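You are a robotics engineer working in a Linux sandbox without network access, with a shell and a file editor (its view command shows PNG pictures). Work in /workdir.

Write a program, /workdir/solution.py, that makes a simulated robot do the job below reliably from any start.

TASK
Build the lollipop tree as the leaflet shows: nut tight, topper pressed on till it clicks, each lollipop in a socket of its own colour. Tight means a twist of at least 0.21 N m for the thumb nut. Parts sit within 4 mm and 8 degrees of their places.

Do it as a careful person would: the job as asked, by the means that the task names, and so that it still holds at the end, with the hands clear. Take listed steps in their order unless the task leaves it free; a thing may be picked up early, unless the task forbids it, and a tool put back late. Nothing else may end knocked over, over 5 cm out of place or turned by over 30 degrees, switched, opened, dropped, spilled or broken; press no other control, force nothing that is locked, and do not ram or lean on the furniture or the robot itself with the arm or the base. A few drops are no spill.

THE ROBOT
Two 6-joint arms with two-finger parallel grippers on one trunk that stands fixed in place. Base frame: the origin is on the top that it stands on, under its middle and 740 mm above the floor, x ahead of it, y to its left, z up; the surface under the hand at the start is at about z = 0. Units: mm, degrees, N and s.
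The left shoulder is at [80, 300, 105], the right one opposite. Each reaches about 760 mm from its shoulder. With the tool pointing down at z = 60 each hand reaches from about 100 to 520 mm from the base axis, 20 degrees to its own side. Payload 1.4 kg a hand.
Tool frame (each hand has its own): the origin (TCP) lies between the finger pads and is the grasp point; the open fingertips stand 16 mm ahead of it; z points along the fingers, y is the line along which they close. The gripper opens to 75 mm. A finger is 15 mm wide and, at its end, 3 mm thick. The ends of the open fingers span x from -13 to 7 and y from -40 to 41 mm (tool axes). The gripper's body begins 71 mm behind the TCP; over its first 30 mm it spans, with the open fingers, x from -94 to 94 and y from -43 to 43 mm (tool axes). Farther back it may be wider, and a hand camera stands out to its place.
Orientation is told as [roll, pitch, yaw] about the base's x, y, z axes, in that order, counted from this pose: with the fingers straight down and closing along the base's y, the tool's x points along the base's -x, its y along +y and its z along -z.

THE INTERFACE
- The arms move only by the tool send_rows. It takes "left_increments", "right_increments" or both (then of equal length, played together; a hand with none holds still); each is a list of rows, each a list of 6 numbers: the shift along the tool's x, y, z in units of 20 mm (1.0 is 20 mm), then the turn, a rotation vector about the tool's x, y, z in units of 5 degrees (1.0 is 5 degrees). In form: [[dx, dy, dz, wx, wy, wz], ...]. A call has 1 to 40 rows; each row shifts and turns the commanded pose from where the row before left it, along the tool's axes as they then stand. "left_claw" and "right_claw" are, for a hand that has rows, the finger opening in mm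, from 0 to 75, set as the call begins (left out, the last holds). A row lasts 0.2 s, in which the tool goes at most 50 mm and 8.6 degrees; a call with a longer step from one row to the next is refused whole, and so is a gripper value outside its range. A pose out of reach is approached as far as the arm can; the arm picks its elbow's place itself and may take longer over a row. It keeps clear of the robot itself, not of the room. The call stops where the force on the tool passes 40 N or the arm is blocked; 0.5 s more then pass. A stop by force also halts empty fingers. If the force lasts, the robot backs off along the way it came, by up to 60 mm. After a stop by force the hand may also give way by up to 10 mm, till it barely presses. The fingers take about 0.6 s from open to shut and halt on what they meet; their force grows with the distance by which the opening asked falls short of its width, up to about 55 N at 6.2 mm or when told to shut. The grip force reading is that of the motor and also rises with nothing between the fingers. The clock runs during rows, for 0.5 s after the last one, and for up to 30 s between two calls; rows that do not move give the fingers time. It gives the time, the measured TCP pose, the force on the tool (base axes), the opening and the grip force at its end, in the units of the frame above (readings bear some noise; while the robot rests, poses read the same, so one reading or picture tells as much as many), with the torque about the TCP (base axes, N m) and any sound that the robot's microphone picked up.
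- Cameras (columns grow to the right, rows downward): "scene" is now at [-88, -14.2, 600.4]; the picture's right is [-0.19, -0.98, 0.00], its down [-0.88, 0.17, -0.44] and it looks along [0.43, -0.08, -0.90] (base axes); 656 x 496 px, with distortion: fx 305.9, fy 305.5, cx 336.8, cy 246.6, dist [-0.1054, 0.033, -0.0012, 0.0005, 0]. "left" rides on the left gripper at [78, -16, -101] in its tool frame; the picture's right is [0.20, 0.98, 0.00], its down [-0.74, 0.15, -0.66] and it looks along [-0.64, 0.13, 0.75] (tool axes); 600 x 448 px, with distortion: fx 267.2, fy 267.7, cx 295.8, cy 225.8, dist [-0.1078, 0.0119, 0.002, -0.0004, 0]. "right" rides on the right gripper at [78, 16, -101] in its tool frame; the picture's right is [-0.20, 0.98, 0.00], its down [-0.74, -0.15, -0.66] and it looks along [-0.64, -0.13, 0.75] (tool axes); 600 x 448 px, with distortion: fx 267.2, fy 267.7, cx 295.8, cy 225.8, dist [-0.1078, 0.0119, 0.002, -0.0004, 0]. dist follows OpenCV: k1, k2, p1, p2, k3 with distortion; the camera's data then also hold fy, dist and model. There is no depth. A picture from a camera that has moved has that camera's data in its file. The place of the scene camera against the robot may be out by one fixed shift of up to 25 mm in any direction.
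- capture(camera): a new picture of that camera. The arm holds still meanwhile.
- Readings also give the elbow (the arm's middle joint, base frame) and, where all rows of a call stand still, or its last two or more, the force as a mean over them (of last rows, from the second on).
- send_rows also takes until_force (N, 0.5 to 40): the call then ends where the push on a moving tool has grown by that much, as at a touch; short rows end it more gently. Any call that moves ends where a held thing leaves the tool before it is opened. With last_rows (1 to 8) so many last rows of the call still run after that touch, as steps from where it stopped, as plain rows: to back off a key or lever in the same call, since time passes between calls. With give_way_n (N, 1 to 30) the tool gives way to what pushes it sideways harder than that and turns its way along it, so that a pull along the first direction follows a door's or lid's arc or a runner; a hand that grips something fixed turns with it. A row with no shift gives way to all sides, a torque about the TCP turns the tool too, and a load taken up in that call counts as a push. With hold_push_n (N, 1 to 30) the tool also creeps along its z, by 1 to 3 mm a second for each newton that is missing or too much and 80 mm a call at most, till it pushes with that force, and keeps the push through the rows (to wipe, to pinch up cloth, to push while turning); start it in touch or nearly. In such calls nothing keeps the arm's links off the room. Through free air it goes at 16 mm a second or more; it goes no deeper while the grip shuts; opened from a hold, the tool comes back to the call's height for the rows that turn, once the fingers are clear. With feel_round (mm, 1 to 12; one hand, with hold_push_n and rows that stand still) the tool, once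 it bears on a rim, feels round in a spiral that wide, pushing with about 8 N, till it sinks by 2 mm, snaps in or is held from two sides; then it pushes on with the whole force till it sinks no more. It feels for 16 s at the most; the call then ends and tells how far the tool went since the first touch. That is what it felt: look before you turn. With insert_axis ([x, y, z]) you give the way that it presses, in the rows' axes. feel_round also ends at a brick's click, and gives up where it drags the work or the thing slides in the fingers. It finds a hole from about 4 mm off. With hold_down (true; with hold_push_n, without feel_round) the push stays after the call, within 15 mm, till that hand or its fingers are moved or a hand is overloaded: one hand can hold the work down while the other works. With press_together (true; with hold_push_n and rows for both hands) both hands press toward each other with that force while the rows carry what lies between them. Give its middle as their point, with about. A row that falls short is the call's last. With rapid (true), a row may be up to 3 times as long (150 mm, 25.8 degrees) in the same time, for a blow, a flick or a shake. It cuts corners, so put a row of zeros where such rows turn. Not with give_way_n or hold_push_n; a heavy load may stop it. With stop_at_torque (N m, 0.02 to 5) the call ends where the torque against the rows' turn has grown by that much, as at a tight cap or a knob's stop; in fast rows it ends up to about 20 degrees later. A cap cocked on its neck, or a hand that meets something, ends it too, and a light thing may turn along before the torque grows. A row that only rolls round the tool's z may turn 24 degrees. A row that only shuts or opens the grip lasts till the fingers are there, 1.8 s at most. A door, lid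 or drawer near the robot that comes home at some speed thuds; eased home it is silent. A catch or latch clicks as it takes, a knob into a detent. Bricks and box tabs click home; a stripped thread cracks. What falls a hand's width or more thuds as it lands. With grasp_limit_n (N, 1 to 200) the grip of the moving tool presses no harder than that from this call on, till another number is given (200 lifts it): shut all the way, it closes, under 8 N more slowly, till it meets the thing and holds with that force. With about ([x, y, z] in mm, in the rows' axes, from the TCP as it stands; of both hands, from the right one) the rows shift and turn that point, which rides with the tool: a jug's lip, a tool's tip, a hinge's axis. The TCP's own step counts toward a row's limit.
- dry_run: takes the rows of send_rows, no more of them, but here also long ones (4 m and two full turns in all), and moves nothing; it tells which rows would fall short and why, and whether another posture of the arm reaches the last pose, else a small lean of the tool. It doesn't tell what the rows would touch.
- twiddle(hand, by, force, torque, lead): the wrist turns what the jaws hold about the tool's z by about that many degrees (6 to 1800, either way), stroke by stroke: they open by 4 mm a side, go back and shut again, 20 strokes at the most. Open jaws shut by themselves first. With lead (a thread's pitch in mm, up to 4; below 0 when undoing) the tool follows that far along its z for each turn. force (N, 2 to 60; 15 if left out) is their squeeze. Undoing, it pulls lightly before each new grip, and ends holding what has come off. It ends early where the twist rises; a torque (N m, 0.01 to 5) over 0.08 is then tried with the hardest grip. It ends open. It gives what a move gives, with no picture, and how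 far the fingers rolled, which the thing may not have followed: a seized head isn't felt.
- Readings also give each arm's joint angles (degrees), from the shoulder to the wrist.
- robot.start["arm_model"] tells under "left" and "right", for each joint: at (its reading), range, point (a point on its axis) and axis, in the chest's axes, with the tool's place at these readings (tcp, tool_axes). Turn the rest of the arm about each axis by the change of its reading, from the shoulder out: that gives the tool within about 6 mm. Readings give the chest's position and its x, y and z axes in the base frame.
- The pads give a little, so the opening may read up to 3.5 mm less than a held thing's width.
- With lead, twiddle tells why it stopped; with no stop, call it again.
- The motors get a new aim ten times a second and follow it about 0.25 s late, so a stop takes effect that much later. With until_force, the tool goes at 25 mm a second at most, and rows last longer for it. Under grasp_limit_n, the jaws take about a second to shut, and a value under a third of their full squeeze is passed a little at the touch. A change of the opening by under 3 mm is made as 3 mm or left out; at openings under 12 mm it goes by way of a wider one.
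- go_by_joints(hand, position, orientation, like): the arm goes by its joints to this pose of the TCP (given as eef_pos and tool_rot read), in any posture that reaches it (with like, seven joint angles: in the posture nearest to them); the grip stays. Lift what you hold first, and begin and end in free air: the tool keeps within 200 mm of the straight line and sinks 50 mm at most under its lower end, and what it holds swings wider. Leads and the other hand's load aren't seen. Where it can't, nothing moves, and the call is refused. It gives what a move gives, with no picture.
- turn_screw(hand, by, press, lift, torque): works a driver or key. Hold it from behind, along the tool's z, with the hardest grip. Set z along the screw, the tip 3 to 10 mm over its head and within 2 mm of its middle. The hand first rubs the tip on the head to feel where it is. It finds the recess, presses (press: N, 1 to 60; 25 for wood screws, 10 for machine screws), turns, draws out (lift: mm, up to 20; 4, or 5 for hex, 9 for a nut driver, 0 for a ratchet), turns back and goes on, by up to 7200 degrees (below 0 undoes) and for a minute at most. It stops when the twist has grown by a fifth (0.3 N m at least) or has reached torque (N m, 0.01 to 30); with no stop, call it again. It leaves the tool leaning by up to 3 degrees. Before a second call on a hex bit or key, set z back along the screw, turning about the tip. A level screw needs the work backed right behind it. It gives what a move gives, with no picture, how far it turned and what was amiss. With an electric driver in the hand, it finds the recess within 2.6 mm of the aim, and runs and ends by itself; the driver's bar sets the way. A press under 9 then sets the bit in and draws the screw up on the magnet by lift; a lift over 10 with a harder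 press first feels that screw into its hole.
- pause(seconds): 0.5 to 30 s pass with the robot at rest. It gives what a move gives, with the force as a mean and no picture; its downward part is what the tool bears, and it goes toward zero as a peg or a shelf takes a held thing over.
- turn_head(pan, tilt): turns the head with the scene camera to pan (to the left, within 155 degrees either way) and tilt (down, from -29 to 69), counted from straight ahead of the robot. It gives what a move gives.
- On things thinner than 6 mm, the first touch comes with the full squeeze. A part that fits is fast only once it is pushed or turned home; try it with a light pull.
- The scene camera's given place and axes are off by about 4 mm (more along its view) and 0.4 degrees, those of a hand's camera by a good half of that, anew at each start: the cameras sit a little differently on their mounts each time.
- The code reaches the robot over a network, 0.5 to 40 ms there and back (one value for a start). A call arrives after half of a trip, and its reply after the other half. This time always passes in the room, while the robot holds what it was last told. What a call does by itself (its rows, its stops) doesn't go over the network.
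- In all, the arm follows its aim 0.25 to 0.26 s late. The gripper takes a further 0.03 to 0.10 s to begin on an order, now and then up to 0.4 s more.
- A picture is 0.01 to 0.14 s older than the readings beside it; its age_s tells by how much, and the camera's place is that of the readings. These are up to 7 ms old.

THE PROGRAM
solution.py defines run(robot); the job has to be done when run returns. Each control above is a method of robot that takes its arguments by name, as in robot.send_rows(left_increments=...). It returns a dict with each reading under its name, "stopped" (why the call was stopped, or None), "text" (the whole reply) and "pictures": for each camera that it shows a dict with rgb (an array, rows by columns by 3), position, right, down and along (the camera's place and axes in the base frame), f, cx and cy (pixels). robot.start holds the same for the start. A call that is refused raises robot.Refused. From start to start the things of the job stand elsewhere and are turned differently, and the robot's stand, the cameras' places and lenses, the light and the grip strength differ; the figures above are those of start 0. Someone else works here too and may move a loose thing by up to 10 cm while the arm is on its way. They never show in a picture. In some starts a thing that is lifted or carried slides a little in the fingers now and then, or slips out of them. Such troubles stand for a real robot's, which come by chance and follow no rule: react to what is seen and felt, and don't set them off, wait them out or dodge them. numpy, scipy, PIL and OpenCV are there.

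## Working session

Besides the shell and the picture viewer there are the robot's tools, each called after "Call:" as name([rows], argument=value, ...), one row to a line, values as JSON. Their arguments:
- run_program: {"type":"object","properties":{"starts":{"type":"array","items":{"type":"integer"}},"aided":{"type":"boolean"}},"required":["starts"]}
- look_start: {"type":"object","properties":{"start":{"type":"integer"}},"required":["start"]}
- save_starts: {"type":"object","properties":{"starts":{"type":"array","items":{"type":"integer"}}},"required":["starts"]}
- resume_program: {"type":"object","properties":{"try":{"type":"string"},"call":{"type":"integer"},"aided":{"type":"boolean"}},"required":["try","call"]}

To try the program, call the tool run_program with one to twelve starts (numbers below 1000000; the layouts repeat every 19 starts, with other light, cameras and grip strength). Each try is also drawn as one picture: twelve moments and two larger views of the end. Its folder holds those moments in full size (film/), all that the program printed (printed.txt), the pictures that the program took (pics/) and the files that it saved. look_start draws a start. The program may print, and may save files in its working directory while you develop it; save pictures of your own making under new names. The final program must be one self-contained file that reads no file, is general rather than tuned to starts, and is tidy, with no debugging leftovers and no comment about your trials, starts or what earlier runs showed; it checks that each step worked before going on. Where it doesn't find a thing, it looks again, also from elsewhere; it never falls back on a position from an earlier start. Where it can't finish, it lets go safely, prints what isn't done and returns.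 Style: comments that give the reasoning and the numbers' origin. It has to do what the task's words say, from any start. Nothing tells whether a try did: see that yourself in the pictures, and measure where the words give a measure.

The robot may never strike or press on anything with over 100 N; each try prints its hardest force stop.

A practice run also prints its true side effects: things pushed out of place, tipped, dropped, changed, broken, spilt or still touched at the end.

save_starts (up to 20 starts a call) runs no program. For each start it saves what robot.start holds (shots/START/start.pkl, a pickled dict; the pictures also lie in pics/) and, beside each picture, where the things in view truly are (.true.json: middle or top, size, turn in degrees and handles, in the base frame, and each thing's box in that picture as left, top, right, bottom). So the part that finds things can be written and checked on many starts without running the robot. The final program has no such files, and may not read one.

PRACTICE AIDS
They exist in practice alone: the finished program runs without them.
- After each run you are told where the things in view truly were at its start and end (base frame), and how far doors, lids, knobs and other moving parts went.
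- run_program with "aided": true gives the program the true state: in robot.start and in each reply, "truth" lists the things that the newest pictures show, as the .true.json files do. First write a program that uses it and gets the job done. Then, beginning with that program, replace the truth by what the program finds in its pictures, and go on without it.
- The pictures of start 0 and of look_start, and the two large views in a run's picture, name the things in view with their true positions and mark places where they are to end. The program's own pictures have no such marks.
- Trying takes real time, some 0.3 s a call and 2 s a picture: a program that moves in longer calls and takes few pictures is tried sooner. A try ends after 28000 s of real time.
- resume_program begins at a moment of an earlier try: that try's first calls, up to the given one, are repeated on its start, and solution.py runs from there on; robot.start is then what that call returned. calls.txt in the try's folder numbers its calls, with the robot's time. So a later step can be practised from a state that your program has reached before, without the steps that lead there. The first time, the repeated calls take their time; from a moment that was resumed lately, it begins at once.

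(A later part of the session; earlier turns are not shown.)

```bash
cd /workdir; cat src/80_handling.py
```

```text
# ----------------------------------------------------------------------------------------------
# Taking things and putting them down
# ----------------------------------------------------------------------------------------------

class Handling(Workplace):
    """The workplace, with the means to move what lies loose on it."""

    def __init__(self, robot):
        super().__init__(robot)
        self.play = 12  # the fingers open at least this much wider than the thing
        self.failed = []  # grasps that came to nothing
        self.searched = None  # the place round which things were last looked for

    def clearances(self, arm, thing, grasps, part, play, wanted=True):
        """For any array of grasps, the least gap round the hand and the way by which it lifts the thing.

        That way is straight up, or else back along the fingers; from a rack it is along the stick.
        """
        others, balls = self.known([thing]), load_balls(thing)
        space, obstacles = Space(arm, others + rest_of(thing, part), width_of(thing, part) + play), Obstacles(others)
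        touching = min(0, obstacles.gap(balls[None, :, :3], balls[:, 3])[0]) - 1.5
        gaps, outs = np.full(grasps.shape[:-2], -99.0), np.zeros(grasps.shape[:-2] + (3,))
        for out in [-thing.axis] if racked(thing) else [Z, -grasps[..., :3, 2]]:
            out = np.broadcast_to(out, outs.shape)
            gap = space.way_gap(approaches(grasps, out), wanted & (gaps < 3) & (out[..., 2] > 0.3))
            for lift in LIFTS[1:]:
                good = gap > 0
                gap[good] -= 99 * (obstacles.gap(balls[:, :3] + lift * out[good][:, None], balls[:, 3]) < touching)
            outs[gap > gaps], gaps = out[gap > gaps], np.maximum(gap, gaps)
        return gaps, outs

    def grasp_scores(self, arm, thing, grasps, part, wanted=True):
        """A score for each grasp: by how clear the hand is, and how unlike it is to those that failed."""
        gaps, outs = self.clearances(arm, thing, grasps, part, self.play, wanted)
        scores = np.where(gaps > LEAST_GAP, 2 * np.minimum(gaps, 6), -99) - askew(thing, grasps, part) - 2 * (outs[..., 2] < 1)
        for failed in self.failed:
            alike = np.exp(2 * (np.sum(grasps[..., :3, :3] * failed[:3, :3], (-1, -2)) - 3))  # 1/e at 40 degrees
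            scores -= 12 * alike * (norm(grasps[..., :3, 3] - failed[:3, 3]) < 25)
        return scores

    def fitting_scores(self, goal, more=()):
        """For each arm, how well the goal is reached in each hold and turn of the grasp."""
        held, costs = holds(goal.thing)
        rated = []
        for arm in self.arms:
            scores = goal.rate(Space(arm, self.known() + list(more), width_of(goal.thing) + 10), held)[0]
            if "tier" in goal.thing.kind:  # its hole fits the post in two ways
                scores = np.maximum(scores, np.roll(scores, len(TURNS) // 2, 1))
            else:  # any turn will do; the fewer are clear, the less the hold may differ from the one meant
                scarce = np.array([0, 30, 12, 4, 1, 0])[np.minimum((scores > 0).sum(1), 5)]
                scores = (scores.max(1) - scarce)[:, None] + np.zeros(len(TURNS))
            rated.append(scores - costs[:, None])
        return rated

    def best_grasp(self, things, rated):
        """Arm, thing and pose of the best grasp from which one of the things can be fitted; or None."""
        best, plan = -40, None
        for thing, (arm, fitting) in product(things, zip(self.arms, rated)):
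            grasps = fitting_grasps(thing, stances(thing))
            scores = self.grasp_scores(arm, thing, grasps, BODY, fitting > -40) + fitting
            if scores.max() > best:
                best, plan = scores.max(), (arm, thing, grasps[np.unravel_index(scores.argmax(), scores.shape)])
        return plan

    def free_spots(self, thing, rated, n=1500):
        """Poses in which a thing could lie clear of all others, and what each is worth as its next place."""
        places = RNG.uniform([70, -520, 0], [520, 520, 0], (n, 3))
        poses = shift(places) @ turn(2, RNG.uniform(0, 360, n)) @ laid_flat(thing.at(turn(1, 90 * (thing.kind in STALKED))))
        balls = load_balls(thing.at(np.eye(4)))
        middles = carry(poses, balls[:, :3])
        room = Obstacles(self.known([thing])).gap(middles, balls[:, 3])
        poses = poses[(room > 18) & self.on_table(middles, 50).all(1)][:250]
        # A place where no arm can take it for fitting is worth the more, the nearer it is to both.
        worth = -20 - np.max([norm(poses[:, :3, 3] - arm.foot) for arm in self.arms], 0) / 10
        turns = slice(18, 19) if thing.kind in STALKED else slice(0, None, 3)  # a lying stick is taken from above
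        if rated is None:  # it will wait there while the tree grows
            worth -= np.maximum(0, 220 - norm(poses[:, :3, 3] - self.tree[0].place)) / 2
        for arm, fitting in zip(self.arms, rated or []):
            space = Space(arm, self.known([thing]), width_of(thing) + 24)
            gaps = space.way_gap(approaches(fitting_grasps(thing, poses)[:, :, turns], Z), fitting[:, turns] > -40)
            # Two holds that will do leave some room for it to roll.
            scores = np.sort(np.where(gaps > 4, 2 * np.minimum(gaps, 6) + fitting[:, turns], -99).reshape(len(poses), -1))
            worth = np.maximum(worth, (2 * scores[:, -1] + np.maximum(scores[:, -2], 0)) / 3)
        cramped = np.max([np.maximum(0, 200 - norm(poses[:, :3, 3] - t.place)) for t in self.room if t.kind == "trunk"], 0)
        return poses, worth - cramped / 5 - norm(poses[:, :3, 3] - thing.place) / 100

    def laying_plan(self, arm, thing, width, held, spots):
        """For each way that a thing is held (tool poses in its frame) and each spot, the tool's pose and a score."""
        space = Space(arm, self.known([thing]), width + 10)
        if thing.kind in STALKED:  # it may lie on any side: the one that keeps the hand off the table and upright
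            rolls = turn(2, np.arange(0, 360, 3.0))
            tools = spots[0] @ rolls[:, None] @ held
            lowest = (carry(tools, space.hand[:, :3])[..., 2] - space.hand[:, 3]).min(-1)
            held = rolls[(np.minimum(lowest, 3) - 10 * tools[..., 2, 2]).argmax(0)] @ held
        poses = spots @ held[:, None]
        gaps = space.way_gap(approaches(poses, Z))
        return poses, np.where(gaps > 0, 2 * np.minimum(gaps, 6), -999)

    def best_shift(self, thing, rated):
        """Score, arm and grasp for laying a thing where it is better taken, with the spots and their worth."""
        spots, worth = self.free_spots(thing, rated)
        best, plan = -300, None
        for arm, part in product(self.arms if len(spots) else [], handles(thing)):
            grasps = any_grasps(thing, part)
            scores = self.grasp_scores(arm, thing, grasps, part)
            good = np.argsort(-scores - RNG.uniform(0, 3, len(scores)))[:16]
            good = good[scores[good] > -40]
            near = np.argsort(-np.where(norm(spots[:, :3, 3] - arm.foot) < 480, worth, -999))[:50]
            if len(good):
                laying = self.laying_plan(arm, thing, width_of(thing, part), inverse(thing.pose) @ grasps[good], spots[near])[1]
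                total = scores[good] + (laying + worth[near]).max(1)
                if total.max() > best:
                    best, plan = total.max(), ((arm, thing, grasps[good[total.argmax()]], part), spots, worth)
        return best, plan

    def reach(self, arm, pose):
        """Takes a hand to the pose from which it goes straight into a tight place, and comes back to."""
        self.park(but=arm)
        self.travel(arm, arm.joints(pose))
        arm.way_back = pose, arm.width + 10 if arm.load else arm.opening

    def finds_as_known(self, thing, view):
        """Places a thing anew by a close view. If it or a neighbour has gone, it looks for them instead."""
        fit = refit(thing, [view], self.known([thing]), (6, 3, 1.2))
        sure, pose = belief(thing, fit), fit.pose
        if thing.kind in STALKED and sure < 0.7:
            sure, pose = surest([(sure, pose), *fits_by_halves(thing.at(pose), [view], self.known([thing]))])
        if thing.kind in STALKED and sure < 0.6 and not rests(thing):
            sure, pose = surest([(sure, pose), fit_stalk(thing, [view], self.known([thing]))])
        log("seen", thing.name, sure, pose[:3, 3] - thing.place)
        # A neighbour that has gone from its place may now lie under the fingers.
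        fresh = self.searched is not None and norm(self.searched - thing.place) < 5
        neighbours = [t for t in self.things if t is not thing and t.kind not in ("leaflet", "rack") and norm(t.place - thing.place) < 220]
        lost = [t for t in neighbours if not fresh and self.gone(t, [view])] + [thing] * int(sure < 0.4)
        self.searched = thing.place if lost else None
        if lost:
            log("lost", [t.name for t in lost])
            self.things = [t for t in self.things if t not in lost]
            self.search(lost[-1].place * [1, 1, 0])
        else:
            thing.pose = pose
        return not lost

    def pick(self, arm, thing, grasp, part=BODY):
        """Takes a thing and lifts it; tells whether it did."""
        width, before = width_of(thing, part), thing.pose
        rooms = [(play, *self.clearances(arm, thing, grasp[None], part, play)) for play in (26, 20, self.play)]
        play, _, (out,) = max(rooms, key=lambda room: min(room[0] / 2, room[1][0] + 4))
        if abs(arm.opening - width - play) > 1:
            arm.claw(width + play)
        self.failed.append(grasp)
        self.reach(arm, shift(HOVER * out) @ grasp)
        if not self.finds_as_known(thing, snap(arm)):
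            return False
        after = thing.pose if "tier" in thing.kind else frame(thing.place, thing.axis, before[:3, 0])
        grasp = after @ inverse(before) @ grasp
        if norm(grasp[:3, 3] - self.failed[-1][:3, 3]) > 3 and self.clearances(arm, thing, grasp[None], part, play)[0][0] < 0:
            return False
        arm.way_back = shift(HOVER * out) @ grasp, arm.opening
        try:
            there = not arm.line(shift(7 * out) @ grasp) and arm.settle(grasp, (0, 0, 8))
        except Barred:
            arm.back_out()
            return False
        if there:
            arm.claw(0)
        log("shut", there, part, out, arm.opening, step_of(inverse(grasp) @ arm.pose), arm.force)
        self.things.remove(thing)
        if not there or not max(1, width - 4.5) < arm.opening < width + 3:
            arm.back_out()
            self.search(thing.place * [1, 1, 0])
            return False
        load = thing.at(inverse(arm.pose) @ thing.pose)
        if part == BODY:  # the fingers have drawn it to their middle
            load.pose = shift(-middle_of(load) * Y) @ load.pose
        if thing.kind in RINGS and load.axis[2] > 0:
            load.pose = end_for_end(load)
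        arm.load, arm.width = load, width
        self.failed.pop()
        arm.back_out()
        return True

    def measure_load(self, arm, views):
        """Finds how the held thing sits in the fingers; tells how sure that is."""
        held, others = arm.held, self.things + self.tree
        if held.kind in STALKED:
            sure, pose = fit_stalk(held, views, others + [arm.as_seen()], arm.pose[:3, 1])
        else:
            if held.kind == "nut":  # over the white tier its wall mirrors that, and only its face looks like brass
                held.solids = [rod((HEIGHTS["nut"] - 0.6) * Z, HEIGHTS["nut"] * Z, width_of(held) / 2, "brass")]
            fit = Fit(held, views, (2, 1, 2, 2, 4, 3), (4, 2, 1), others, arm.pose)
            sure, pose = belief(held, fit), fit.pose
        log("held", sure, (inverse(arm.pose) @ pose - arm.load.pose)[:3, 3], step_of(inverse(arm.pose) @ pose @ inverse(arm.load.pose))[3:], arm.opening)
        if sure > 0.3:
            arm.load.pose = inverse(arm.pose) @ pose
        return sure

    def lay_down(self, arm, spots, worth):
        """Lays the held thing at the best of the spots; from a little higher if the fingers would meet the table."""
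        thing = arm.held
        for drop in (0.5, 6, 15) if len(spots) else ():
            poses, scores = self.laying_plan(arm, thing, arm.width, inverse(arm.load.pose)[None], shift(drop * Z) @ spots)
            if scores.max() > 0:
                break
        else:
            raise Trouble(f"there is no room to lay the {thing.name} down")
        pose = poses[0, (scores[0] + worth).argmax()]
        self.reach(arm, shift(HOVER * Z) @ pose)
        arm.line(shift(7 * Z) @ pose, 8)
        arm.settle(pose, middle_of(arm.load), 1.0)
        thing.pose, arm.load = laid_flat(arm.held), None
        self.things.append(thing)
        arm.back_out()
        log("laid", self.things[-1].place, drop)

    def shift_aside(self, things, rated):
        """Lays one of the things where it is better taken; tells whether there was a grasp for that.

        If need be, it makes do with less room round the fingers and less distance from the robot itself.
        """
        usual = self.room, self.play
        tight = trunk([arm.foot for arm in self.arms], 2) + [t for t in self.room if t.kind != "trunk"], 7
        for self.room, self.play in usual, tight:
            try:
                _, plan = max([self.best_shift(thing, rated) for thing in things] + [(-999, None)], key=lambda plan: plan[0])
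                taken = plan and self.pick(*plan[0])
            finally:
                self.room, self.play = usual
            if taken:
                self.lay_down(plan[0][0], *plan[1:])
            if plan:
                return True
        return False

    def prying_plan(self, thing, rack):
        """The arm, and the side from which its tips stand farthest from the rack's edges."""
        ways, plans = prying_ways(thing, rack), []
        tips = carry(inverse(rack.pose) @ ways[:, 0], [FINGERTIP])[:, 0]
        inside = (rack.solids[0].half - np.abs(tips))[:, :2].min(1)
        for arm in self.arms:
            gaps = Space(arm, self.known([thing, rack]), 45).way_gap(np.concatenate([ways, shift(HOVER * Z) @ ways[:, ::8]], 1))
            scores = np.where(gaps > 8, inside, 0)
            plans.append((scores.max(), arm, scores.argmax()))
        room, arm, side = max(plans, key=lambda plan: plan[0])
        if room < 20:
            raise Trouble(f"no hand has room to ease the {thing.name} out of its rack")
        return arm, side

    def pry_out(self, thing, rack):
        """Eases a wedged lollipop out of its rack as a claw hammer draws a nail, and lays it down.

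        The wood grips the stick with some 10 N and the rack weighs 1.5, so a pull would only lift it.
        """
        arm, side = self.prying_plan(thing, rack)
        arm.claw(45)
        self.reach(arm, shift(HOVER * Z) @ prying_ways(thing, rack)[side, 0])
        if not self.finds_as_known(thing, snap(arm)):
            return
        way = prying_ways(thing, rack)[side]

        def bear(pose):
            """The stick comes in jerks, and one may stop the call; the next step then takes up the rest."""
            stopped = arm.press(forward(arm.joints(pose), arm.side), -12 * Z, FINGERTIP)
            snap(arm)
            log("bear", stopped and stopped[:20], (carry(arm.pose, [FINGERTIP]) - carry(pose, [FINGERTIP]))[0], angle(arm.pose[:3, 2], way[0][:3, 2]), arm.force, arm.opening, tru(arm.robot, thing.name, thing.place))
            return stopped

        arm.line(shift(8 * Z) @ way[0])
        bear(way[0])
        arm.claw(0)
        for pose in way[1:] if arm.opening > 10 else []:
            if bear(pose):
                bear(pose)
        arm.aim, down = arm.read, arm.pose
        arm.way_back = shift(HOVER * Z) @ down, 45
        arm.line(shift(25 * Z) @ down, 4)
        fit = Fit(rack, [snap(arm)], (10, 10, 4, 4, 4, 10), (24, 12, 6, 2))
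        rack.pose = laid_flat(rack.at(fit.pose))
        log("rack", fit.quality, fit.pose[:3, 3], bearing(fit.pose[:3, 0]), angle(fit.pose[:3, 2], Z), arm.opening, tru(arm.robot, thing.name, thing.place))
        self.things.remove(thing)
        if arm.opening < 10 or fit.quality < 0.5 or angle(fit.pose[:3, 2], Z) > 4:  # the rack still hangs on it
            arm.line(down, 4)
            arm.back_out()
            self.search(rack.place)
            return
        # The body hides a ball so far back. The stick stands about half way between upright and the hand's lean.
        arm.load, arm.width = thing.at(shift(PRIED) @ turn(1, 16)), arm.opening + 3
        arm.back_out()
        spots, worth = self.free_spots(arm.held, None)
        end = length_of(thing) * Z  # held so, it can't be laid flat; its ball drops the last 25 mm
        self.lay_down(arm, spots @ shift(end) @ turn(1, 20) @ shift(-end), worth)

    def walled_in(self):
        """The lollipops, and the topper, that no hand could take once the tree is up."""
        crown = Thing("crown", [rod(40 * Z, 145 * Z, 108), rod(145 * Z, 215 * Z, 80)], self.tree[0].pose)
        near = [thing for thing in self.things if thing.kind in STALKED and norm(thing.place - crown.place) < 260]
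        self.room.append(crown)
        walled = [thing for thing in near if all(self.grasp_scores(arm, thing, any_grasps(thing, part), part).max() < -20
                                                 for arm, part in product(self.arms, handles(thing)))]
        self.room.remove(crown)
        return walled

    def fetch(self, goal):
        """Gets the goal's part into a hand, held so that it can be fitted; gives that arm."""
        rated = self.fitting_scores(goal)
        if max(scores.max() for scores in rated) < -40:
            raise Trouble(f"no hand can reach the place of the {goal.thing.name}")
        for _ in range(8):
            things = [thing for thing in self.things if thing.name == goal.thing.name]
            plan = self.best_grasp(things, rated)
            if not things:
                self.search()
                if not any(thing.name == goal.thing.name for thing in self.things):
                    break
            elif plan:
                if self.pick(*plan):
                    return plan[0]
            elif not self.shift_aside(things, rated):
                neighbours = [t for t in self.things if t not in things and t.kind not in ("rack", "leaflet")
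                              and any(norm(t.place - thing.place) < 130 for thing in things)]
                if not self.shift_aside(neighbours, None):
                    break
        raise Trouble(f"the {goal.thing.name} couldn't be found or taken")
```

```bash
cd /workdir; cat src/75_planning.py src/90_job.py
```

```text
# ----------------------------------------------------------------------------------------------
# Choosing how to hold a thing
# ----------------------------------------------------------------------------------------------

TURNS = turn(2, np.arange(0, 360, 10.0))
FLIP = turn(0, 180)
LEAST_GAP = 1.5  # the hand's balls are that much too large in places
HOVER = 62  # from this height a thing is looked at, and to this it is lifted: it clears a rack's hole
LIFTS = np.array([0, 18, 40, HOVER])
TILTS = (-30, -20, -12, 12, 20, 26, 32)  # upright, the hand's body would be over the hole, in the post's way
BODY, STICK = 0, -1  # the solids by which a thing may be taken


def hold(thing, slant):
    """A thing's pose in the tool frame, with its axis slanting by this angle from the fingers to the camera."""
    if thing.kind in STALKED:  # a lollipop's head lies 13 mm over the table, and the tips stay 3.5 mm over it
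        return shift((-2.5, 0, 6 if thing.kind == "lollipop" else 3)) @ turn(1, slant)
    # The tips reach 13 mm down a sleeve, and to 2.5 mm over the table or the tier's disc.
    floor = max(HEIGHTS[thing.kind] - 13, 6 if "tier" in thing.kind else 2.5)
    tilt = np.radians(180 - slant)
    return shift((-1, 0, 10)) @ turn(1, slant) @ shift(-(floor + 5.5 * np.cos(tilt) + 4 * abs(np.sin(tilt))) * Z)


def holds(thing):
    """The holds in which a thing can be fitted, and what each costs (as mm of gap).

    A stick has to point to the camera's side, to be seen, and the nearer it lies to the fingers'
    line, the less of its tip's place is lost when the ball turns in the pads. The steepest holds
    on a ring serve for one that has fallen over.
    """
    if thing.kind in STALKED:
        slants = np.array([48, 53, 58, 64, 71])
        return np.array([hold(thing, slant) for slant in slants]), np.abs(slants - 54) / 6
    tilts = np.array(TILTS + (-52, -42, 42, 52) * (thing.kind in RINGS))
    return np.array([hold(thing, 180 - tilt) for tilt in tilts]), np.abs(tilts) / 12 + 5 * (np.abs(tilts) > 40)


def stances(thing):
    """The thing's pose, with a round one's x turned downward; a ring also end for end."""
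    if "tier" in thing.kind:
        return thing.pose[None]
    pose = frame(thing.place, thing.axis, X if abs(thing.axis[2]) > 0.9 else -Z)
    return np.array([pose, end_for_end(thing.at(pose))] if thing.kind in RINGS else [pose])


def end_for_end(thing):
    return thing.pose @ shift(HEIGHTS[thing.kind] * Z) @ FLIP


def handles(thing):
    return (BODY, STICK) if thing.kind == "lollipop" else (BODY,)


def racked(thing):
    return thing.kind == "lollipop" and thing.axis[2] < -0.85


def wedged_in(thing, others):
    """The rack in whose wood a lollipop's stick is wedged, or None. A free stick is within 3 mm of a hole's middle."""
    for other in others:
        if other.kind == "rack" and thing.kind == "lollipop" and other.distance(end_of(thing)) < -1:
            end = carry(inverse(other.pose), [end_of(thing)])[0] + other.solids[0].half[0] * X
            return other if norm(end[:2] % RACK_CELL - RACK_CELL / 2) > 6 else None
    return None


PRIED = np.array([-44, 0, -50])  # so far back in the fingers, a ball is 79 mm from their tips: a stick's length


def prying_ways(thing, rack):
    """For each side, the poses of a hand that holds a racked ball far back and rolls over its tips on the rack.

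    The ball goes half of the way that the roll would take it, so that the rack stays near its place.
    """
    lever = FINGERTIP - PRIED
    first = angle(lever, Z) - np.degrees(np.arccos(min(0.97, (thing.place[2] - RACK_TOP) / norm(lever))))
    poses = TURNS[:, None] @ TOOL_DOWN @ turn(1, -np.linspace(first, 28, 9)) @ shift(-FINGERTIP)
    balls = carry(poses, [PRIED])[..., 0, :]
    return shift((thing.place - (balls + balls[:, :1]) / 2) * [1, 1, 0] + RACK_TOP * Z) @ poses


def approaches(grasps, out):
    """For any array of grasp poses, the poses by which the hand comes to each and leaves it."""
    return shift(LIFTS[:, None] * out[..., None, :]) @ grasps[..., None, :, :]


def rest_of(thing, part):
    """What the fingers have to miss on the thing that they take by this part."""
    solids = thing.solids[:STICK] if part == STICK else thing.solids[1 if thing.kind in STALKED else 2:]
    return [Thing("rest", solids, thing.pose)] if solids else []


def fitting_grasps(thing, poses):
    """For any array of a thing's poses, the tool's in each hold and at each turn about its axis."""
    return poses[..., None, None, :, :] @ TURNS @ inverse(holds(thing)[0])[:, None]


def any_grasps(thing, part):
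    """All the ways to take a thing that will do for laying it down elsewhere."""
    pose = stances(thing)[0]
    if part == STICK:  # the tips reach 4 mm past it
        held = np.array([shift((-1, 0, 11.5)) @ turn(1, slant) @ shift(-along * Z)
                         for slant in (-130, -110, -90, -70, -50, 50, 70, 90, 110, 130) for along in (33, 44, 55, 66)])
        return (pose @ TURNS @ inverse(held)[:, None]).reshape(-1, 4, 4)
    grasps = [fitting_grasps(thing, pose)]
    if racked(thing):
        grasps.append(pose @ TURNS @ inverse(np.array([hold(thing, slant) for slant in (-70, -50, -25, 0, 25)]))[:, None])
    elif thing.kind in STALKED:  # a ball is the same from all sides; a finger that leans sideways can't reach as deep
        held = np.array([shift((0, 0, 3.5 * (roll != 0))) @ hold(thing, 180 - tilt) @ turn(0, roll)
                         for tilt in range(-60, 46, 15) for roll in (-24, -12, 0, 12, 24)])
        grasps.append(shift(thing.place) @ turn(2, bearing(thing.axis)) @ TURNS @ inverse(held)[:, None])
    return np.concatenate(grasps).reshape(-1, 4, 4)


def askew(thing, grasps, part):
    """What grasps cost whose pads don't bear squarely on the band round a lying ball."""
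    if thing.kind not in STALKED or racked(thing):
        return 0
    return 20 * np.abs(grasps[..., 2, 1]) + 6 * np.abs(grasps[..., :3, 1] @ thing.axis) + 7 * (part == STICK)


class Goal:
    """Where a thing belongs: its pose on a part of the tree, and from what height over that it begins.

    A part on the post may be let go a little early, to slide the rest, where the post's top would
    meet the hand. mark is the solid on the same part by which a stalk's end is lined up.
    """

    def __init__(self, thing, parent, pose, start, slides=(0,), mark=None):
        self.thing, self.parent, self.pose, self.start, self.slides, self.mark = thing, parent, pose, start, slides, mark

    @property
    def seat(self):
        return self.parent.pose @ self.pose

    @property
    def out(self):
        return self.seat[:3, 2] * (-1 if self.thing.kind in STALKED else 1)

    def at(self, height):
        return shift(np.asarray(height, float)[..., None] * self.out) @ self.seat

    def height_of(self, thing):
        return (thing.place - self.seat[:3, 3]) @ self.out

    def rate(self, space, held, turns=TURNS):
        """For each hold and each turn about the thing's axis, a score (-99 if it won't do) and the slide."""
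        scores, slides = np.full((len(held), len(turns)), -99.0), np.zeros((len(held), len(turns)))
        for slide in self.slides:
            heights = np.linspace(slide, self.start + 8, 2 + int((self.start + 8 - slide) / 22))
            gaps = space.way_gap(self.at(heights) @ (turns @ inverse(held)[:, None])[:, :, None], scores < 0)
            score = np.where(gaps > LEAST_GAP, np.minimum(gaps, 12) + (40 - slide) / 5, -99)
            slides[score > scores], scores = slide, np.maximum(score, scores)
        return scores, slides


# ----------------------------------------------------------------------------------------------
# The job
# ----------------------------------------------------------------------------------------------

class Job(Builder):
    """The steps in the leaflet's order, each checked, and tried again where it failed."""

    TRIES = 5

    def __init__(self, robot):
        super().__init__(robot)
        self.undone = ["the sleeves and tiers", "the nut", "the topper", "the lower lollipops", "the upper lollipops"]

    def free_hands(self):
        """Backs both hands out and lays down what they hold."""
        for arm in self.arms:
            arm.back_out()
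        for arm in self.arms:
            if arm.load:
                self.lay_down(arm, *self.free_spots(arm.held, None))

    def recover(self):
        """Gets back to empty hands, and to knowing where the tree and the loose parts are."""
        near = min((arm.pose[:3, 3] for arm in self.arms), key=lambda place: place[2]) * [1, 1, 0]
        self.free_hands()
        self.measure_tree()
        if self.missing():
            self.search(near)

    def attempt(self, step, *arguments):
        failed = False
        for _ in range(self.TRIES):
            try:
                if failed:
                    self.recover()
                return step(*arguments)
            except (Trouble, ValueError) as trouble:  # the second is a fit that had nothing to go by
                print(f"Trying again: {trouble}.")
                log("TROUBLE", trouble, [(f.name, f.lineno) for f in _tb.extract_tb(trouble.__traceback__)][1:])
                failed, reason = True, str(trouble)
        raise Trouble(reason)

    def confirm(self, goal, views):
        """Whether a part sits in its seat; where these views don't show that, it looks from elsewhere."""
        return views and self.sits(goal, views) or self.sits(goal, self.look_at(goal.seat[:3, 3], 2, (170, 240), (20, 60)))

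    def fit(self, goal):
        """Gets a part into its seat, and sees that it is there."""
        views = (self.plant if goal.thing.kind in STALKED else self.slip_on)(goal)
        # The short sleeve is red on red and can't be seen; the height of the tier on it tells.
        if goal.thing.kind != "short sleeve" and self.confirm(goal, views) is False:
            self.tree.pop()
            raise Trouble(f"the {goal.thing.name} isn't in its seat")
        ck(self, goal.thing.kind.replace(" ", ""))

    def make_room(self):
        """Lays aside what would be out of reach later."""
        for _ in range(8):
            if not self.shift_aside(self.walled_in(), None):
                break

    def stack(self):
        """The sleeves and the tiers."""
        self.attempt(self.make_room)
        self.attempt(self.measure_post)
        z = HEIGHTS["base"]
        for thing in sleeve("short sleeve"), tier("large tier"), sleeve("long sleeve"), tier("small tier"):
            self.attempt(self.fit, Goal(thing, self.tree[0], shift(z * Z), STUD_TOP + 5 - z, (0, 12, 25, 40)))
            z += HEIGHTS[thing.kind]

    def fasten(self):
        """The nut."""
        self.attempt(self.fit, Goal(nut(), self.tree[0], shift(THREAD_TOP * Z), STUD_TOP + 4 - THREAD_TOP, (0, 12)))
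        self.attempt(self.screw, Goal(nut(), self.tree[0], shift(STACK_TOP * Z), STUD_TOP + 8 - STACK_TOP))
        self.attempt(self.measure_tree)
        ck(self, "tight")

    def crown(self):
        """The topper. Its place is given on the upper tier, which the cameras can see, and lined up by the nut."""
        upper, thing = self.tiers[1], topper()
        hub = HEIGHTS[upper.kind]
        pose = shift(Z * (hub + STUD_TOP - STACK_TOP - TOPPER_DEPTH + length_of(thing))) @ FLIP
        mark = rod(Z * hub, Z * (hub + HEIGHTS["nut"]), width_of(nut()) / 2, "brass")
        goal = Goal(thing, upper, pose, TOPPER_DEPTH + 4, mark=mark)

        def set_and_press():
            if self.tree[-1].kind == "topper" and self.confirm(goal, []) is False:  # a failed press took it off
                self.tree.pop()
            if self.tree[-1].kind != "topper":
                self.fit(goal)
            self.press_topper()

        self.attempt(set_and_press)
        self.attempt(self.measure_tree)
        ck(self, "pressed")

    def empty_sockets(self, goals):
        """Those of the goals whose seats are empty when the tree is looked at from round about."""
        self.measure_tree()
        views = self.look_at(self.tiers[1].place, 3, (200, 260), (30, 65))
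        empty = [goal for goal in goals if self.sits(goal, views) is False and self.confirm(goal, []) is False]
        self.tree = [thing for thing in self.tree if all(norm(thing.place - goal.seat[:3, 3]) > 10 for goal in empty)]
        return empty

    def fill(self, tier):
        """A tier's lollipops; gives the goals that are left. One that fails doesn't hold up the others."""
        goals = left = self.socket_goals(tier)
        for _ in range(2):
            for goal in left:
                try:
                    self.attempt(self.fit, goal)
                except Trouble as trouble:
                    print(f"Leaving it for now: {trouble}.")
                    self.attempt(self.recover)
            left = self.attempt(self.empty_sockets, goals)
            if not left:
                break
        return left

    def build(self):
        for arm in self.arms:  # straight up and back from where they wait, which is clear of everything
            arm.sweep([arm.q - [0, 25, 0, 0, 0, 0], np.r_[arm.q[0], PARKED[1:]]])
        for tries_left in (2, 1, 0):
            try:
                self.survey()
                break
            except Trouble:
                if not tries_left:
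                    raise
        if self.missing():
            self.search()
        ck(self, "survey")
        for step in self.stack, self.fasten, self.crown:
            step()
            self.undone.pop(0)
        for thing in self.tiers:
            left = self.fill(thing)
            self.undone.pop(0)
            self.undone += [f"a {goal.thing.name} in the {thing.name}" for goal in left]

    def finish(self):
        """Lets go of everything and takes the hands clear, as far as that can be done."""
        for step in self.free_hands, self.park:
            try:
                step()
            except Trouble as trouble:
                print(f"While clearing the hands: {trouble}.")
        print("Not done: " + "; ".join(self.undone) if self.undone else "The tree is built.")


def main(robot):
    job = Job(robot)
    try:
        job.build()
    except Trouble as trouble:
        print(f"Giving up: {trouble}.")
    finally:
        job.finish()
```

```bash
cd /workdir; cat src/00_head.py src/30_arm.py src/50_parts.py
```

```text
"""Builds the lollipop tree."""

from itertools import combinations, product

import cv2
import numpy as np
from scipy import ndimage
from scipy.sparse import csr_matrix
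from scipy.spatial.transform import Rotation

cv2.setNumThreads(1)


# ----------------------------------------------------------------------------------------------
# Moving an arm
# ----------------------------------------------------------------------------------------------

class Trouble(Exception):
    """A step can't go on as it is."""


class NoWay(Trouble):
    """An arm is shut in, or its goal is."""


class Barred(Trouble):
    """The controller stopped a hand short of the robot's own body; nothing was touched."""


# About how far the hand goes (mm) for one degree of each joint.
LEVERS = np.array([8.0, 8, 7, 4.5, 3.5, 2.2])
# N m for each radian by which a joint is kept from its aim, as its readings show when it presses.
STIFFNESS = np.array([80.0, 80, 80, 10, 10, 10])


def spare(q, caution=1.0):
    """Degrees left before the nearest joint limit; -99 where there is no such posture.

    The elbow and the swing stay further from their ends, and the wrist 90 mm off the base's axis:
    near those, two joints do the same, and the controller might pick another posture than the one meant.
    """
    left = np.minimum(q - JOINT_LOW, JOINT_HIGH - q) - caution * np.array([0, 0, 11, 0, 10, 0])
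    out = chain(q * [0, 1, 1, 1, 1, 1], 1)[4][..., 0, 3] - arm_foot(1)[0]
    return np.where(out > 90, left.min(-1), -99.0)


BARRED = "the controller keeps the arm from going there"


class Arm:
    """One arm. Poses are true ones; joint angles q are those that the motors read."""

    def __init__(self, robot, name):
        self.robot, self.name, self.side = robot, name, 1 if name == "left" else -1
        self.forget()
        self.partner = None  # the other arm
        self.yaw_way = 0.0
        self.girth = 0.0  # added to the links' radii once they have touched something
        self.load, self.width = None, 0.0  # the thing held, posed in the tool frame, and its width between the pads
        self.way_back = None  # while the hand is in a tight place: the pose and opening with which it came in
        self.q = backward(read_pose(robot.start, name), self.side)
        self.note(robot.start)
        self.aim = self.read

    def correct(self, errors):
        """Takes the truth less what is given: for the joints, the camera's pose, the foot's place and lean."""
        self.zeros, self.mount = errors[:6], errors[6:12]
        self.stand = shift(arm_foot(self.side)) @ pose_of(np.r_[errors[12:], 0]) @ shift(-arm_foot(self.side))
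        self.foot = arm_foot(self.side) + errors[12:15] * [1, 1, 0]

    def forget(self):
        self.correct(np.zeros(17))
        self.doubt = 0.07  # error per mm of reach: 4 degrees, until the errors are known

    def note(self, reply):
        self.reply, self.read = reply, read_pose(reply, self.name)
        q = backward(self.read, self.side)
        if abs(q[0] - self.q[0]) > 0.2:
            self.yaw_way = np.sign(q[0] - self.q[0])
        self.q, self.opening = q, reply[self.name + "_opening"]
        self.force, self.torque = (np.array(reply[self.name + key]) for key in ("_wrist_force", "_wrist_torque"))

    def hang(self, q):
        """What sag and the base joint's play add to the read angles."""
        return sag(q, self.side) - [YAW_PLAY * self.yaw_way, 0, 0, 0, 0, 0]

    def tool(self, q):
        return self.stand @ forward(q + self.zeros + self.hang(q), self.side)

    @property
    def pose(self):
        return self.tool(self.q)

    @property
    def held(self):
        """The held thing, posed in the base frame."""
        return self.load.at(self.pose @ self.load.pose)

    def joints(self, poses):
        q = backward(inverse(self.stand) @ poses, self.side) - self.zeros
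        return q - self.hang(q)

    def balls(self, q, hand):
        middles, radii = arm_balls(q + self.zeros + self.hang(q), self.side, hand)
        radii[:-len(hand)] += self.girth
        return carry(self.stand, middles), radii + self.doubt * norm(middles - self.foot)

    def links(self):
        """The arm up to its wrist, as a thing that hides others."""
        middles, radii = arm_balls(self.q, self.side, np.zeros((0, 4)))
        return Thing("links", [rod(self.foot, self.foot + 190 * Z, 45), *map(ball, middles, 0.9 * radii)], np.eye(4))

    def as_seen(self):
        middles, radii = self.balls(self.q, hand_balls(self.opening, self.side))
        return Thing("arm", list(map(ball, middles, radii)), np.eye(4), name=self.name)

    def as_thing(self, q=None):
        """The arm in a few balls, with room to spare."""
        middles, radii = self.balls(self.q if q is None else q, hand_balls(self.opening, self.side))
        kept = []
        for middle, radius in zip(middles, np.maximum(radii, 25)):
            if all(norm(middle - other) > 25 for other, _ in kept):
                kept.append((middle, radius + 22))  # the controller halts an arm that far from the other
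        return Thing("arm", [ball(*one) for one in kept], np.eye(4))

    def play(self, aims, claw=None):
        """Sends the commanded pose through these aims; tells why it was stopped, if it was."""
        for first in range(0, len(aims), 40):
            part = np.array(aims[first:first + 40])
            steps = inverse(np.concatenate([self.aim[None], part[:-1]])) @ part
            call = {self.name + "_increments": [(step_of(s) / [20, 20, 20, 5, 5, 5]).tolist() for s in steps]}
            if claw is not None:
                call[self.name + "_claw"] = float(np.clip(claw, 0, 75))
            try:
                self.note(self.robot.send_rows(**call))
            except self.robot.Refused as refusal:
                raise Trouble(f"a move was refused: {refusal}")
            stopped = self.reply["stopped"] or (BARRED if "out of reach" in self.reply["text"] else None)
            self.aim = self.read if stopped else part[-1]
            if self.reply["stopped"]:  # the robot then sets both commanded poses to the measured ones
                self.partner.note(self.reply)
                self.partner.aim = self.partner.read
            # The pads give 3.5 mm at the most.
            if self.load and (self.opening < max(1, self.width - 6) or "left the tool" in (stopped or "")):
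                lost, self.load = self.load, None
                raise Trouble(f"the {lost.name} slipped out of the fingers")
            if "leant" in self.reply["text"]:  # no force is read for a link, so nothing stops it but this
                self.girth = min(self.girth + 6, 12)
                stopped = stopped or "the arm leant on something"
            if stopped:
                return stopped
        return None

    def claw(self, opening):
        return self.play([self.aim] * 2, opening)

    def sweep(self, stations, speed=1.0):
        """Goes through these joint angles, easing in and out at each so that no corner is cut."""
        aims, a = [], backward(self.aim, self.side)
        for b in stations:
            way = forward(a + (b - a) * np.linspace(0, 1, 101)[:, None], self.side)
            turned = np.degrees(norm(Rotation.from_matrix((inverse(way[:-1]) @ way[1:])[:, :3, :3]).as_rotvec()))
            # Full speed is 40 mm or 7.5 degrees a row, safely under the limits of 50 and 8.6.
            rows = np.r_[0, np.cumsum(np.maximum(norm(np.diff(way[:, :3, 3], axis=0)) / 40, turned / 7.5) + 1e-6)]
            n = int(np.ceil(rows[-1] / speed)) + 3
            pace = np.minimum(1, np.minimum(np.arange(n) + 1, n - np.arange(n)) / 4)
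            share = np.interp(np.cumsum(pace) / pace.sum() * rows[-1], rows, np.linspace(0, 1, 101))
            aims += list(forward(a + (b - a) * share[:, None], self.side))
            a = b
        stopped = self.play(aims + aims[-1:])
        if norm((self.aim - self.read)[:3, 3]) > 10:  # in free air the tool rests within 5 mm of its aim
            self.aim = self.read
        return stopped

    def line(self, pose, mm=12.0, keep_lag=False):
        """Goes straight to a pose. With keep_lag the aim stays as far ahead of the tool as it is."""
        q = self.joints(pose)
        goal = forward(q, self.side) @ (inverse(self.read) @ self.aim if keep_lag else np.eye(4))
        aims = between(self.aim, goal, mm, mm / 3)
        if spare(np.concatenate([[q], backward(aims, self.side)]), 0.1).min() < -2:
            raise Trouble("a straight move leaves the arm's reach")
        stopped = self.play([*aims, goal])
        if stopped is BARRED and norm(self.pose[:3, 3] - pose[:3, 3]) > 4:
            raise Barred(BARRED)
        return None if stopped is BARRED else stopped

    def follow(self, poses):
        """Goes through poses that lie a row apart, as far as the joints' ranges allow."""
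        aims = forward(np.clip(self.joints(np.array([*poses, poses[-1]])), JOINT_LOW, JOINT_HIGH), self.side)
        return self.play([*between(self.aim, aims[0], 6, 3), *aims[1:]])

    @property
    def presses(self):
        """Whether the hand presses on something. In free air the joints' friction reads as 6 N at the most."""
        return norm(self.force) > 8

    def settle(self, pose, point=(0, 0, 0), within=0.6):
        """Takes up the joints' lag, till this point of the tool reads as where the pose puts it.

        That lag then stays in the commanded pose, so that moves from here start without it.
        Tells whether the hand got there without meeting something.
        """
        for tries_left in range(4, -1, -1):
            off = norm(carry(pose, [point]) - carry(self.pose, [point]))[0]
            there = off < within and norm(step_of(inverse(pose) @ self.pose)[3:]) < 1
            if there or not tries_left or self.presses or self.line(pose, 4, True):
                break
        if off > 2.5 and self.presses:
            return False
        self.aim = self.read
        return True

    def back_out(self):
        """Takes the hand straight back out of a tight place, opening it first if it holds nothing."""
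        if self.way_back:
            (pose, opening), self.way_back = self.way_back, None
            if not self.load and self.opening < opening - 2:
                self.line(self.pose)  # it stops pressing, so that it doesn't jump as the fingers open
                self.claw(opening)
            self.line(pose, 8 if self.load else 12)

    def lead(self, q, force, points):
        """By how much each joint's aim has to lead to press with a force (N, base axes) at points.

        The wrist is far softer than the arm, so an aim straight beyond the work would push askew.
        """
        torques = [np.sum(np.cross(points - F[..., :3, 3], force) * F[..., :3, axis], -1)
                   for F, axis in zip(chain(q, self.side), JOINT_AXES)]
        return np.degrees(np.stack(torques, -1) / 1000 / STIFFNESS)

    def press(self, rest, force, point):
        """Presses with a force at a point of the tool, over what it does with the aim rest."""
        q = backward(rest, self.side) + self.lead(self.q, force, carry(self.read, [point])[0])
        aim = forward(np.clip(q, JOINT_LOW, JOINT_HIGH), self.side)
        return self.play([*between(self.aim, aim, 8, 2), aim, aim])


class Space:
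    """Where an arm, with this opening and this load, is clear of the table and of these things."""

    TABLE_BONUS = 3.0  # the table's height is known better than any thing's place

    def __init__(self, arm, things, opening=None, load=None):
        self.arm, self.obstacles = arm, Obstacles(things)
        self.hand = hand_balls(arm.opening if opening is None else opening, arm.side)
        if load is not None:
            self.hand = np.r_[self.hand, load_balls(load)]
        self.barred = []  # postures that the controller wouldn't go through

    def gap(self, q):
        if not len(q):
            return np.zeros(0)
        middles, radii = self.arm.balls(q, self.hand)
        table = (middles[..., 2] - radii).min(1) + self.TABLE_BONUS
        # The controller keeps the camera well off the own upper arm, and lets the fingers come nearer.
        hand = slice(-len(self.hand), None, 4)
        own = norm(middles[:, hand, None] - middles[:, None, :3]) - radii[..., hand, None] - radii[..., None, :3]
        own = np.minimum(own.min((1, 2)) + 15, own[:, 0].min(1) - 26)
        return np.min([self.obstacles.gap(middles, radii), table, own], 0)

    def way_gap(self, ways, wanted=True):
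        """The least gap along each way (any array of lists of poses); -99 where the arm can't follow it.

        Near a joint's limit, less of the gap is counted: there the tool can't be steered freely.
        """
        q = self.arm.joints(ways)
        left = spare(q).min(-1)
        gap, good = np.full(left.shape, -99.0), (left > 1.5) & wanted
        for step in np.moveaxis(q, -2, 0):
            gap[good] = np.minimum(np.where(gap[good] > -99, gap[good], 3 * left[good]), self.gap(step[good]))
            good = good & (gap > -3)
        return gap

    def route(self, goal):
        """Stations from the present posture to the goal: straight, or by two random trees.

        It keeps 14 mm off all things, which covers the arm's lag; where that finds no way, 6.
        """
        ends = np.array([np.clip(self.arm.q, JOINT_LOW, JOINT_HIGH), goal])
        end_gaps, end_spare = self.gap(ends), min(2.0, spare(ends).min() - 0.1)

        def free(a, b, margin):
            q = a + (b - a) * np.linspace(0, 1, 2 + int(norm((b - a) * LEVERS) / 12))[:, None]
            # The ends may lie close to things; the margin grows from what they have.
            wanted = (end_gaps - 1 + 0.08 * norm((q[:, None] - ends) * LEVERS)).min(1)
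            for place in self.barred:
                if norm((q - place) * LEVERS).min() < min(160, 0.8 * norm((ends - place) * LEVERS).min()):
                    return False
            return (spare(q) >= end_spare).all() and (self.gap(q) >= np.minimum(margin, wanted)).all()

        if free(*ends, 14):
            return [goal]
        trees = [[[ends[0]]], [[ends[1]]]]
        for attempt, margin in enumerate([14] * 1200 + [6] * 1200):
            own, other = trees[attempt % 2], trees[1 - attempt % 2]
            toward = own[RNG.integers(len(own))][-1] + RNG.normal(size=6) / LEVERS * RNG.choice([40, 100, 220])
            toward[1] -= RNG.uniform(0, 15)  # a raised shoulder is clear of most things
            branch = min(own, key=lambda path: norm((path[-1] - toward) * LEVERS))
            if not free(branch[-1], toward, margin):
                continue
            own.append(branch + [toward])
            nearest = min(other, key=lambda path: norm((path[-1] - toward) * LEVERS))
            if free(toward, nearest[-1], margin):
                path = (own[-1] + nearest[::-1])[::1 if own is trees[0] else -1]
                stations, i = [], 0
                while i < len(path) - 1:
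                    i = next(j for j in range(len(path) - 1, i, -1) if j == i + 1 or free(path[i], path[j], margin))
                    stations.append(path[i])
                return stations
        raise NoWay("no clear way for the arm")

    def go(self, goal):
        """Takes the arm to a posture. Where the controller bars the way, it goes back and round that place."""
        start, speed = self.arm.q, 0.6 if self.arm.load else 1.0  # the slower pace keeps a load from creeping
        for _ in range(3):
            stopped = self.arm.sweep(self.route(goal), speed)
            if stopped is not BARRED or norm((self.arm.q - goal) * LEVERS) < 40:
                break
            place = self.arm.q
            self.arm.sweep(self.route(start), speed)
            self.barred.append(place)
        if stopped:
            raise Trouble(stopped if stopped is BARRED else "the arm met something on its way")


def load_balls(load):
    """Balls (in the tool frame) that cover a held thing."""
    balls = []
    for solid in load.solids:
        length, r = solid.half[2], solid.extent[0]
        if solid.skin:
            local = [(0, 0, 0, r)]
        elif r < 8:
            local = [(0, 0, z, r) for z in np.linspace(r - length, length - r, 2 + int(length / 4))]
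        else:
            local = [(*p, 2) for z in np.linspace(2 - length, length - 2, 1 + int(length / 4))
                     for p in ring(r - 2, z, 6 + int(r / 2))] + [(0, 0, 2 - length, 2)]
        local = np.array(local, float)
        balls.append(np.c_[carry(load.pose @ solid.pose, local[:, :3]), local[:, 3]])
    return np.concatenate(balls)


# ----------------------------------------------------------------------------------------------
# The kit. Sizes (mm) were measured in calibrated pictures of the parts.
# ----------------------------------------------------------------------------------------------

STALKED, RINGS = ("lollipop", "topper"), ("short sleeve", "long sleeve", "nut")
HEIGHTS = {"base": 22, "short sleeve": 22, "large tier": 15.5, "long sleeve": 45.5, "small tier": 15.5, "nut": 13.5}
CHAMFER, SHOULDER, STUD_TOP = 112, 119.5, 150.5  # heights on the post
STACK_TOP = sum(HEIGHTS.values()) - HEIGHTS["nut"]
THREAD_TOP, PITCH = 128, 1.25  # over its thread the stud is plain, and the nut slides
TOPPER_DEPTH = 8.5  # how far it goes onto the stud
SOCKET_LENGTH, SOCKET_DEPTH = 25, 21
RACK_TOP, RACK_CELL = 25, 48  # a rack has a hole in the middle of each square of this size


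def lollipop(colour):
    """Head, twist of the wrapper, stick. Its origin is the head's middle; z runs down the stick."""
    solids = [ball((0, 0, 0), 12.6, colour), rod(12 * Z, 22.3 * Z, 2.5, colour, 5.3), rod(22.3 * Z, 77.2 * Z, 1.9, "white")]
    return Thing("lollipop", solids, colour=colour, name=colour + " lollipop")


def topper():
    """Ball, stem and foot, with axes like a lollipop's."""
    solids = [ball((0, 0, 0), 19.5, "pink"), rod(19 * Z, 36 * Z, 4.8, "white"), rod(36 * Z, 41 * Z, 4.8, "white", 8),
              rod(41 * Z, 52.3 * Z, 8, "white", 12.6)]
    return Thing("topper", solids, colour="pink")


def sleeve(kind):
    return Thing(kind, [rod(0 * Z, HEIGHTS[kind] * Z, 14, "red")], colour="red")


def nut():
    return Thing("nut", [rod(0 * Z, HEIGHTS["nut"] * Z, 15.9, "brass")], colour="brass")


def tier(kind):
    """Hub, disc and sockets, which lean out by 16 degrees. The hole's long side lies along x."""
    radius, colours = (82, ("red", "yellow") * 4) if kind == "large tier" else (52, ("green", "purple", "orange") * 2)
    solids = [rod(3.5 * Z, HEIGHTS[kind] * Z, 13.5), rod(0 * Z, 3.5 * Z, radius, "white")]
    for k, colour in enumerate(colours):
        place = turn(2, 360 * k / len(colours)) @ shift((radius - 12, 0, 3.5)) @ turn(1, 16)
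        solids.append(rod(*carry(place, [0 * Z, SOCKET_LENGTH * Z]), 5.9, colour))
    return Thing(kind, solids, colour="white")


def base():
    """Disc, its rise, the post (which mirrors the disc, so has no outline), its chamfer and the stud."""
    chamfer = block(shift(Z * (CHAMFER + SHOULDER) / 2), (16, 10, SHOULDER - CHAMFER), "steel")
    chamfer.corners[chamfer.corners[:, 2] > CHAMFER + 1, 0] *= 9 / 16
    solids = [rod(0 * Z, 11 * Z, 74.6, "red"), rod(11 * Z, HEIGHTS["base"] * Z, 70, None, 14),
              block(shift(Z * CHAMFER / 2), (16, 10, CHAMFER)), chamfer, rod(SHOULDER * Z, STUD_TOP * Z, 3.9)]
    return Thing("base", solids, colour="red")


def rack(length):
    return Thing("rack", [block(shift(RACK_TOP / 2 * Z), (length, 90, RACK_TOP), "pine")], colour="pine", name=f"{length} mm rack")


def leaflet():
    """The sheet, from its lower edge, and the wedge behind it."""
    solids = [block(turn(1, 22.4) @ shift((2, 0, 146)), (4, 420, 292), "white"), block(shift((90, 0, 60)), (80, 420, 120))]
    return Thing("leaflet", solids, colour="white")


def length_of(thing):
    """From the ball's middle to the other end."""
    return thing.solids[-1].pose[2, 3] + thing.solids[-1].half[2]


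def middle_of(thing):
    """The middle of the solid by which it is taken."""
    return (thing.pose @ thing.solids[0].pose)[:3, 3]


def end_of(thing):
    """The middle of the end that goes into or onto its place."""
    return thing.place + thing.axis * (length_of(thing) if thing.kind in STALKED else 0)


def width_of(thing, part=0):
    return 2 * thing.solids[part].extent[0]
```

```bash
cd /workdir; cat /tmp/wl.sh; ls runs | tail -25; cat runs/051*/printed.txt | cut -c1-260 | tail -30
```

```text
cat /workdir/runs/$1_start*/log.txt | sed 's/stopped in row/STOP/; s/ (left hand): the force on the tool pass[a-z ]*/F/; s/array//g; s/  */ /g' | cut -c1-200
039_start0
040_start0
041_start0
042_start0
043_start0
044_start0
045_start0
046_start0
047_start0
048_start0
049_start0
050_start20
050_start21
050_start22
050_start23
050_start24
050_start25
050_start27
050_start29
050_start32
050_start33
050_start34
050_start37
051_start0
052_start0
```

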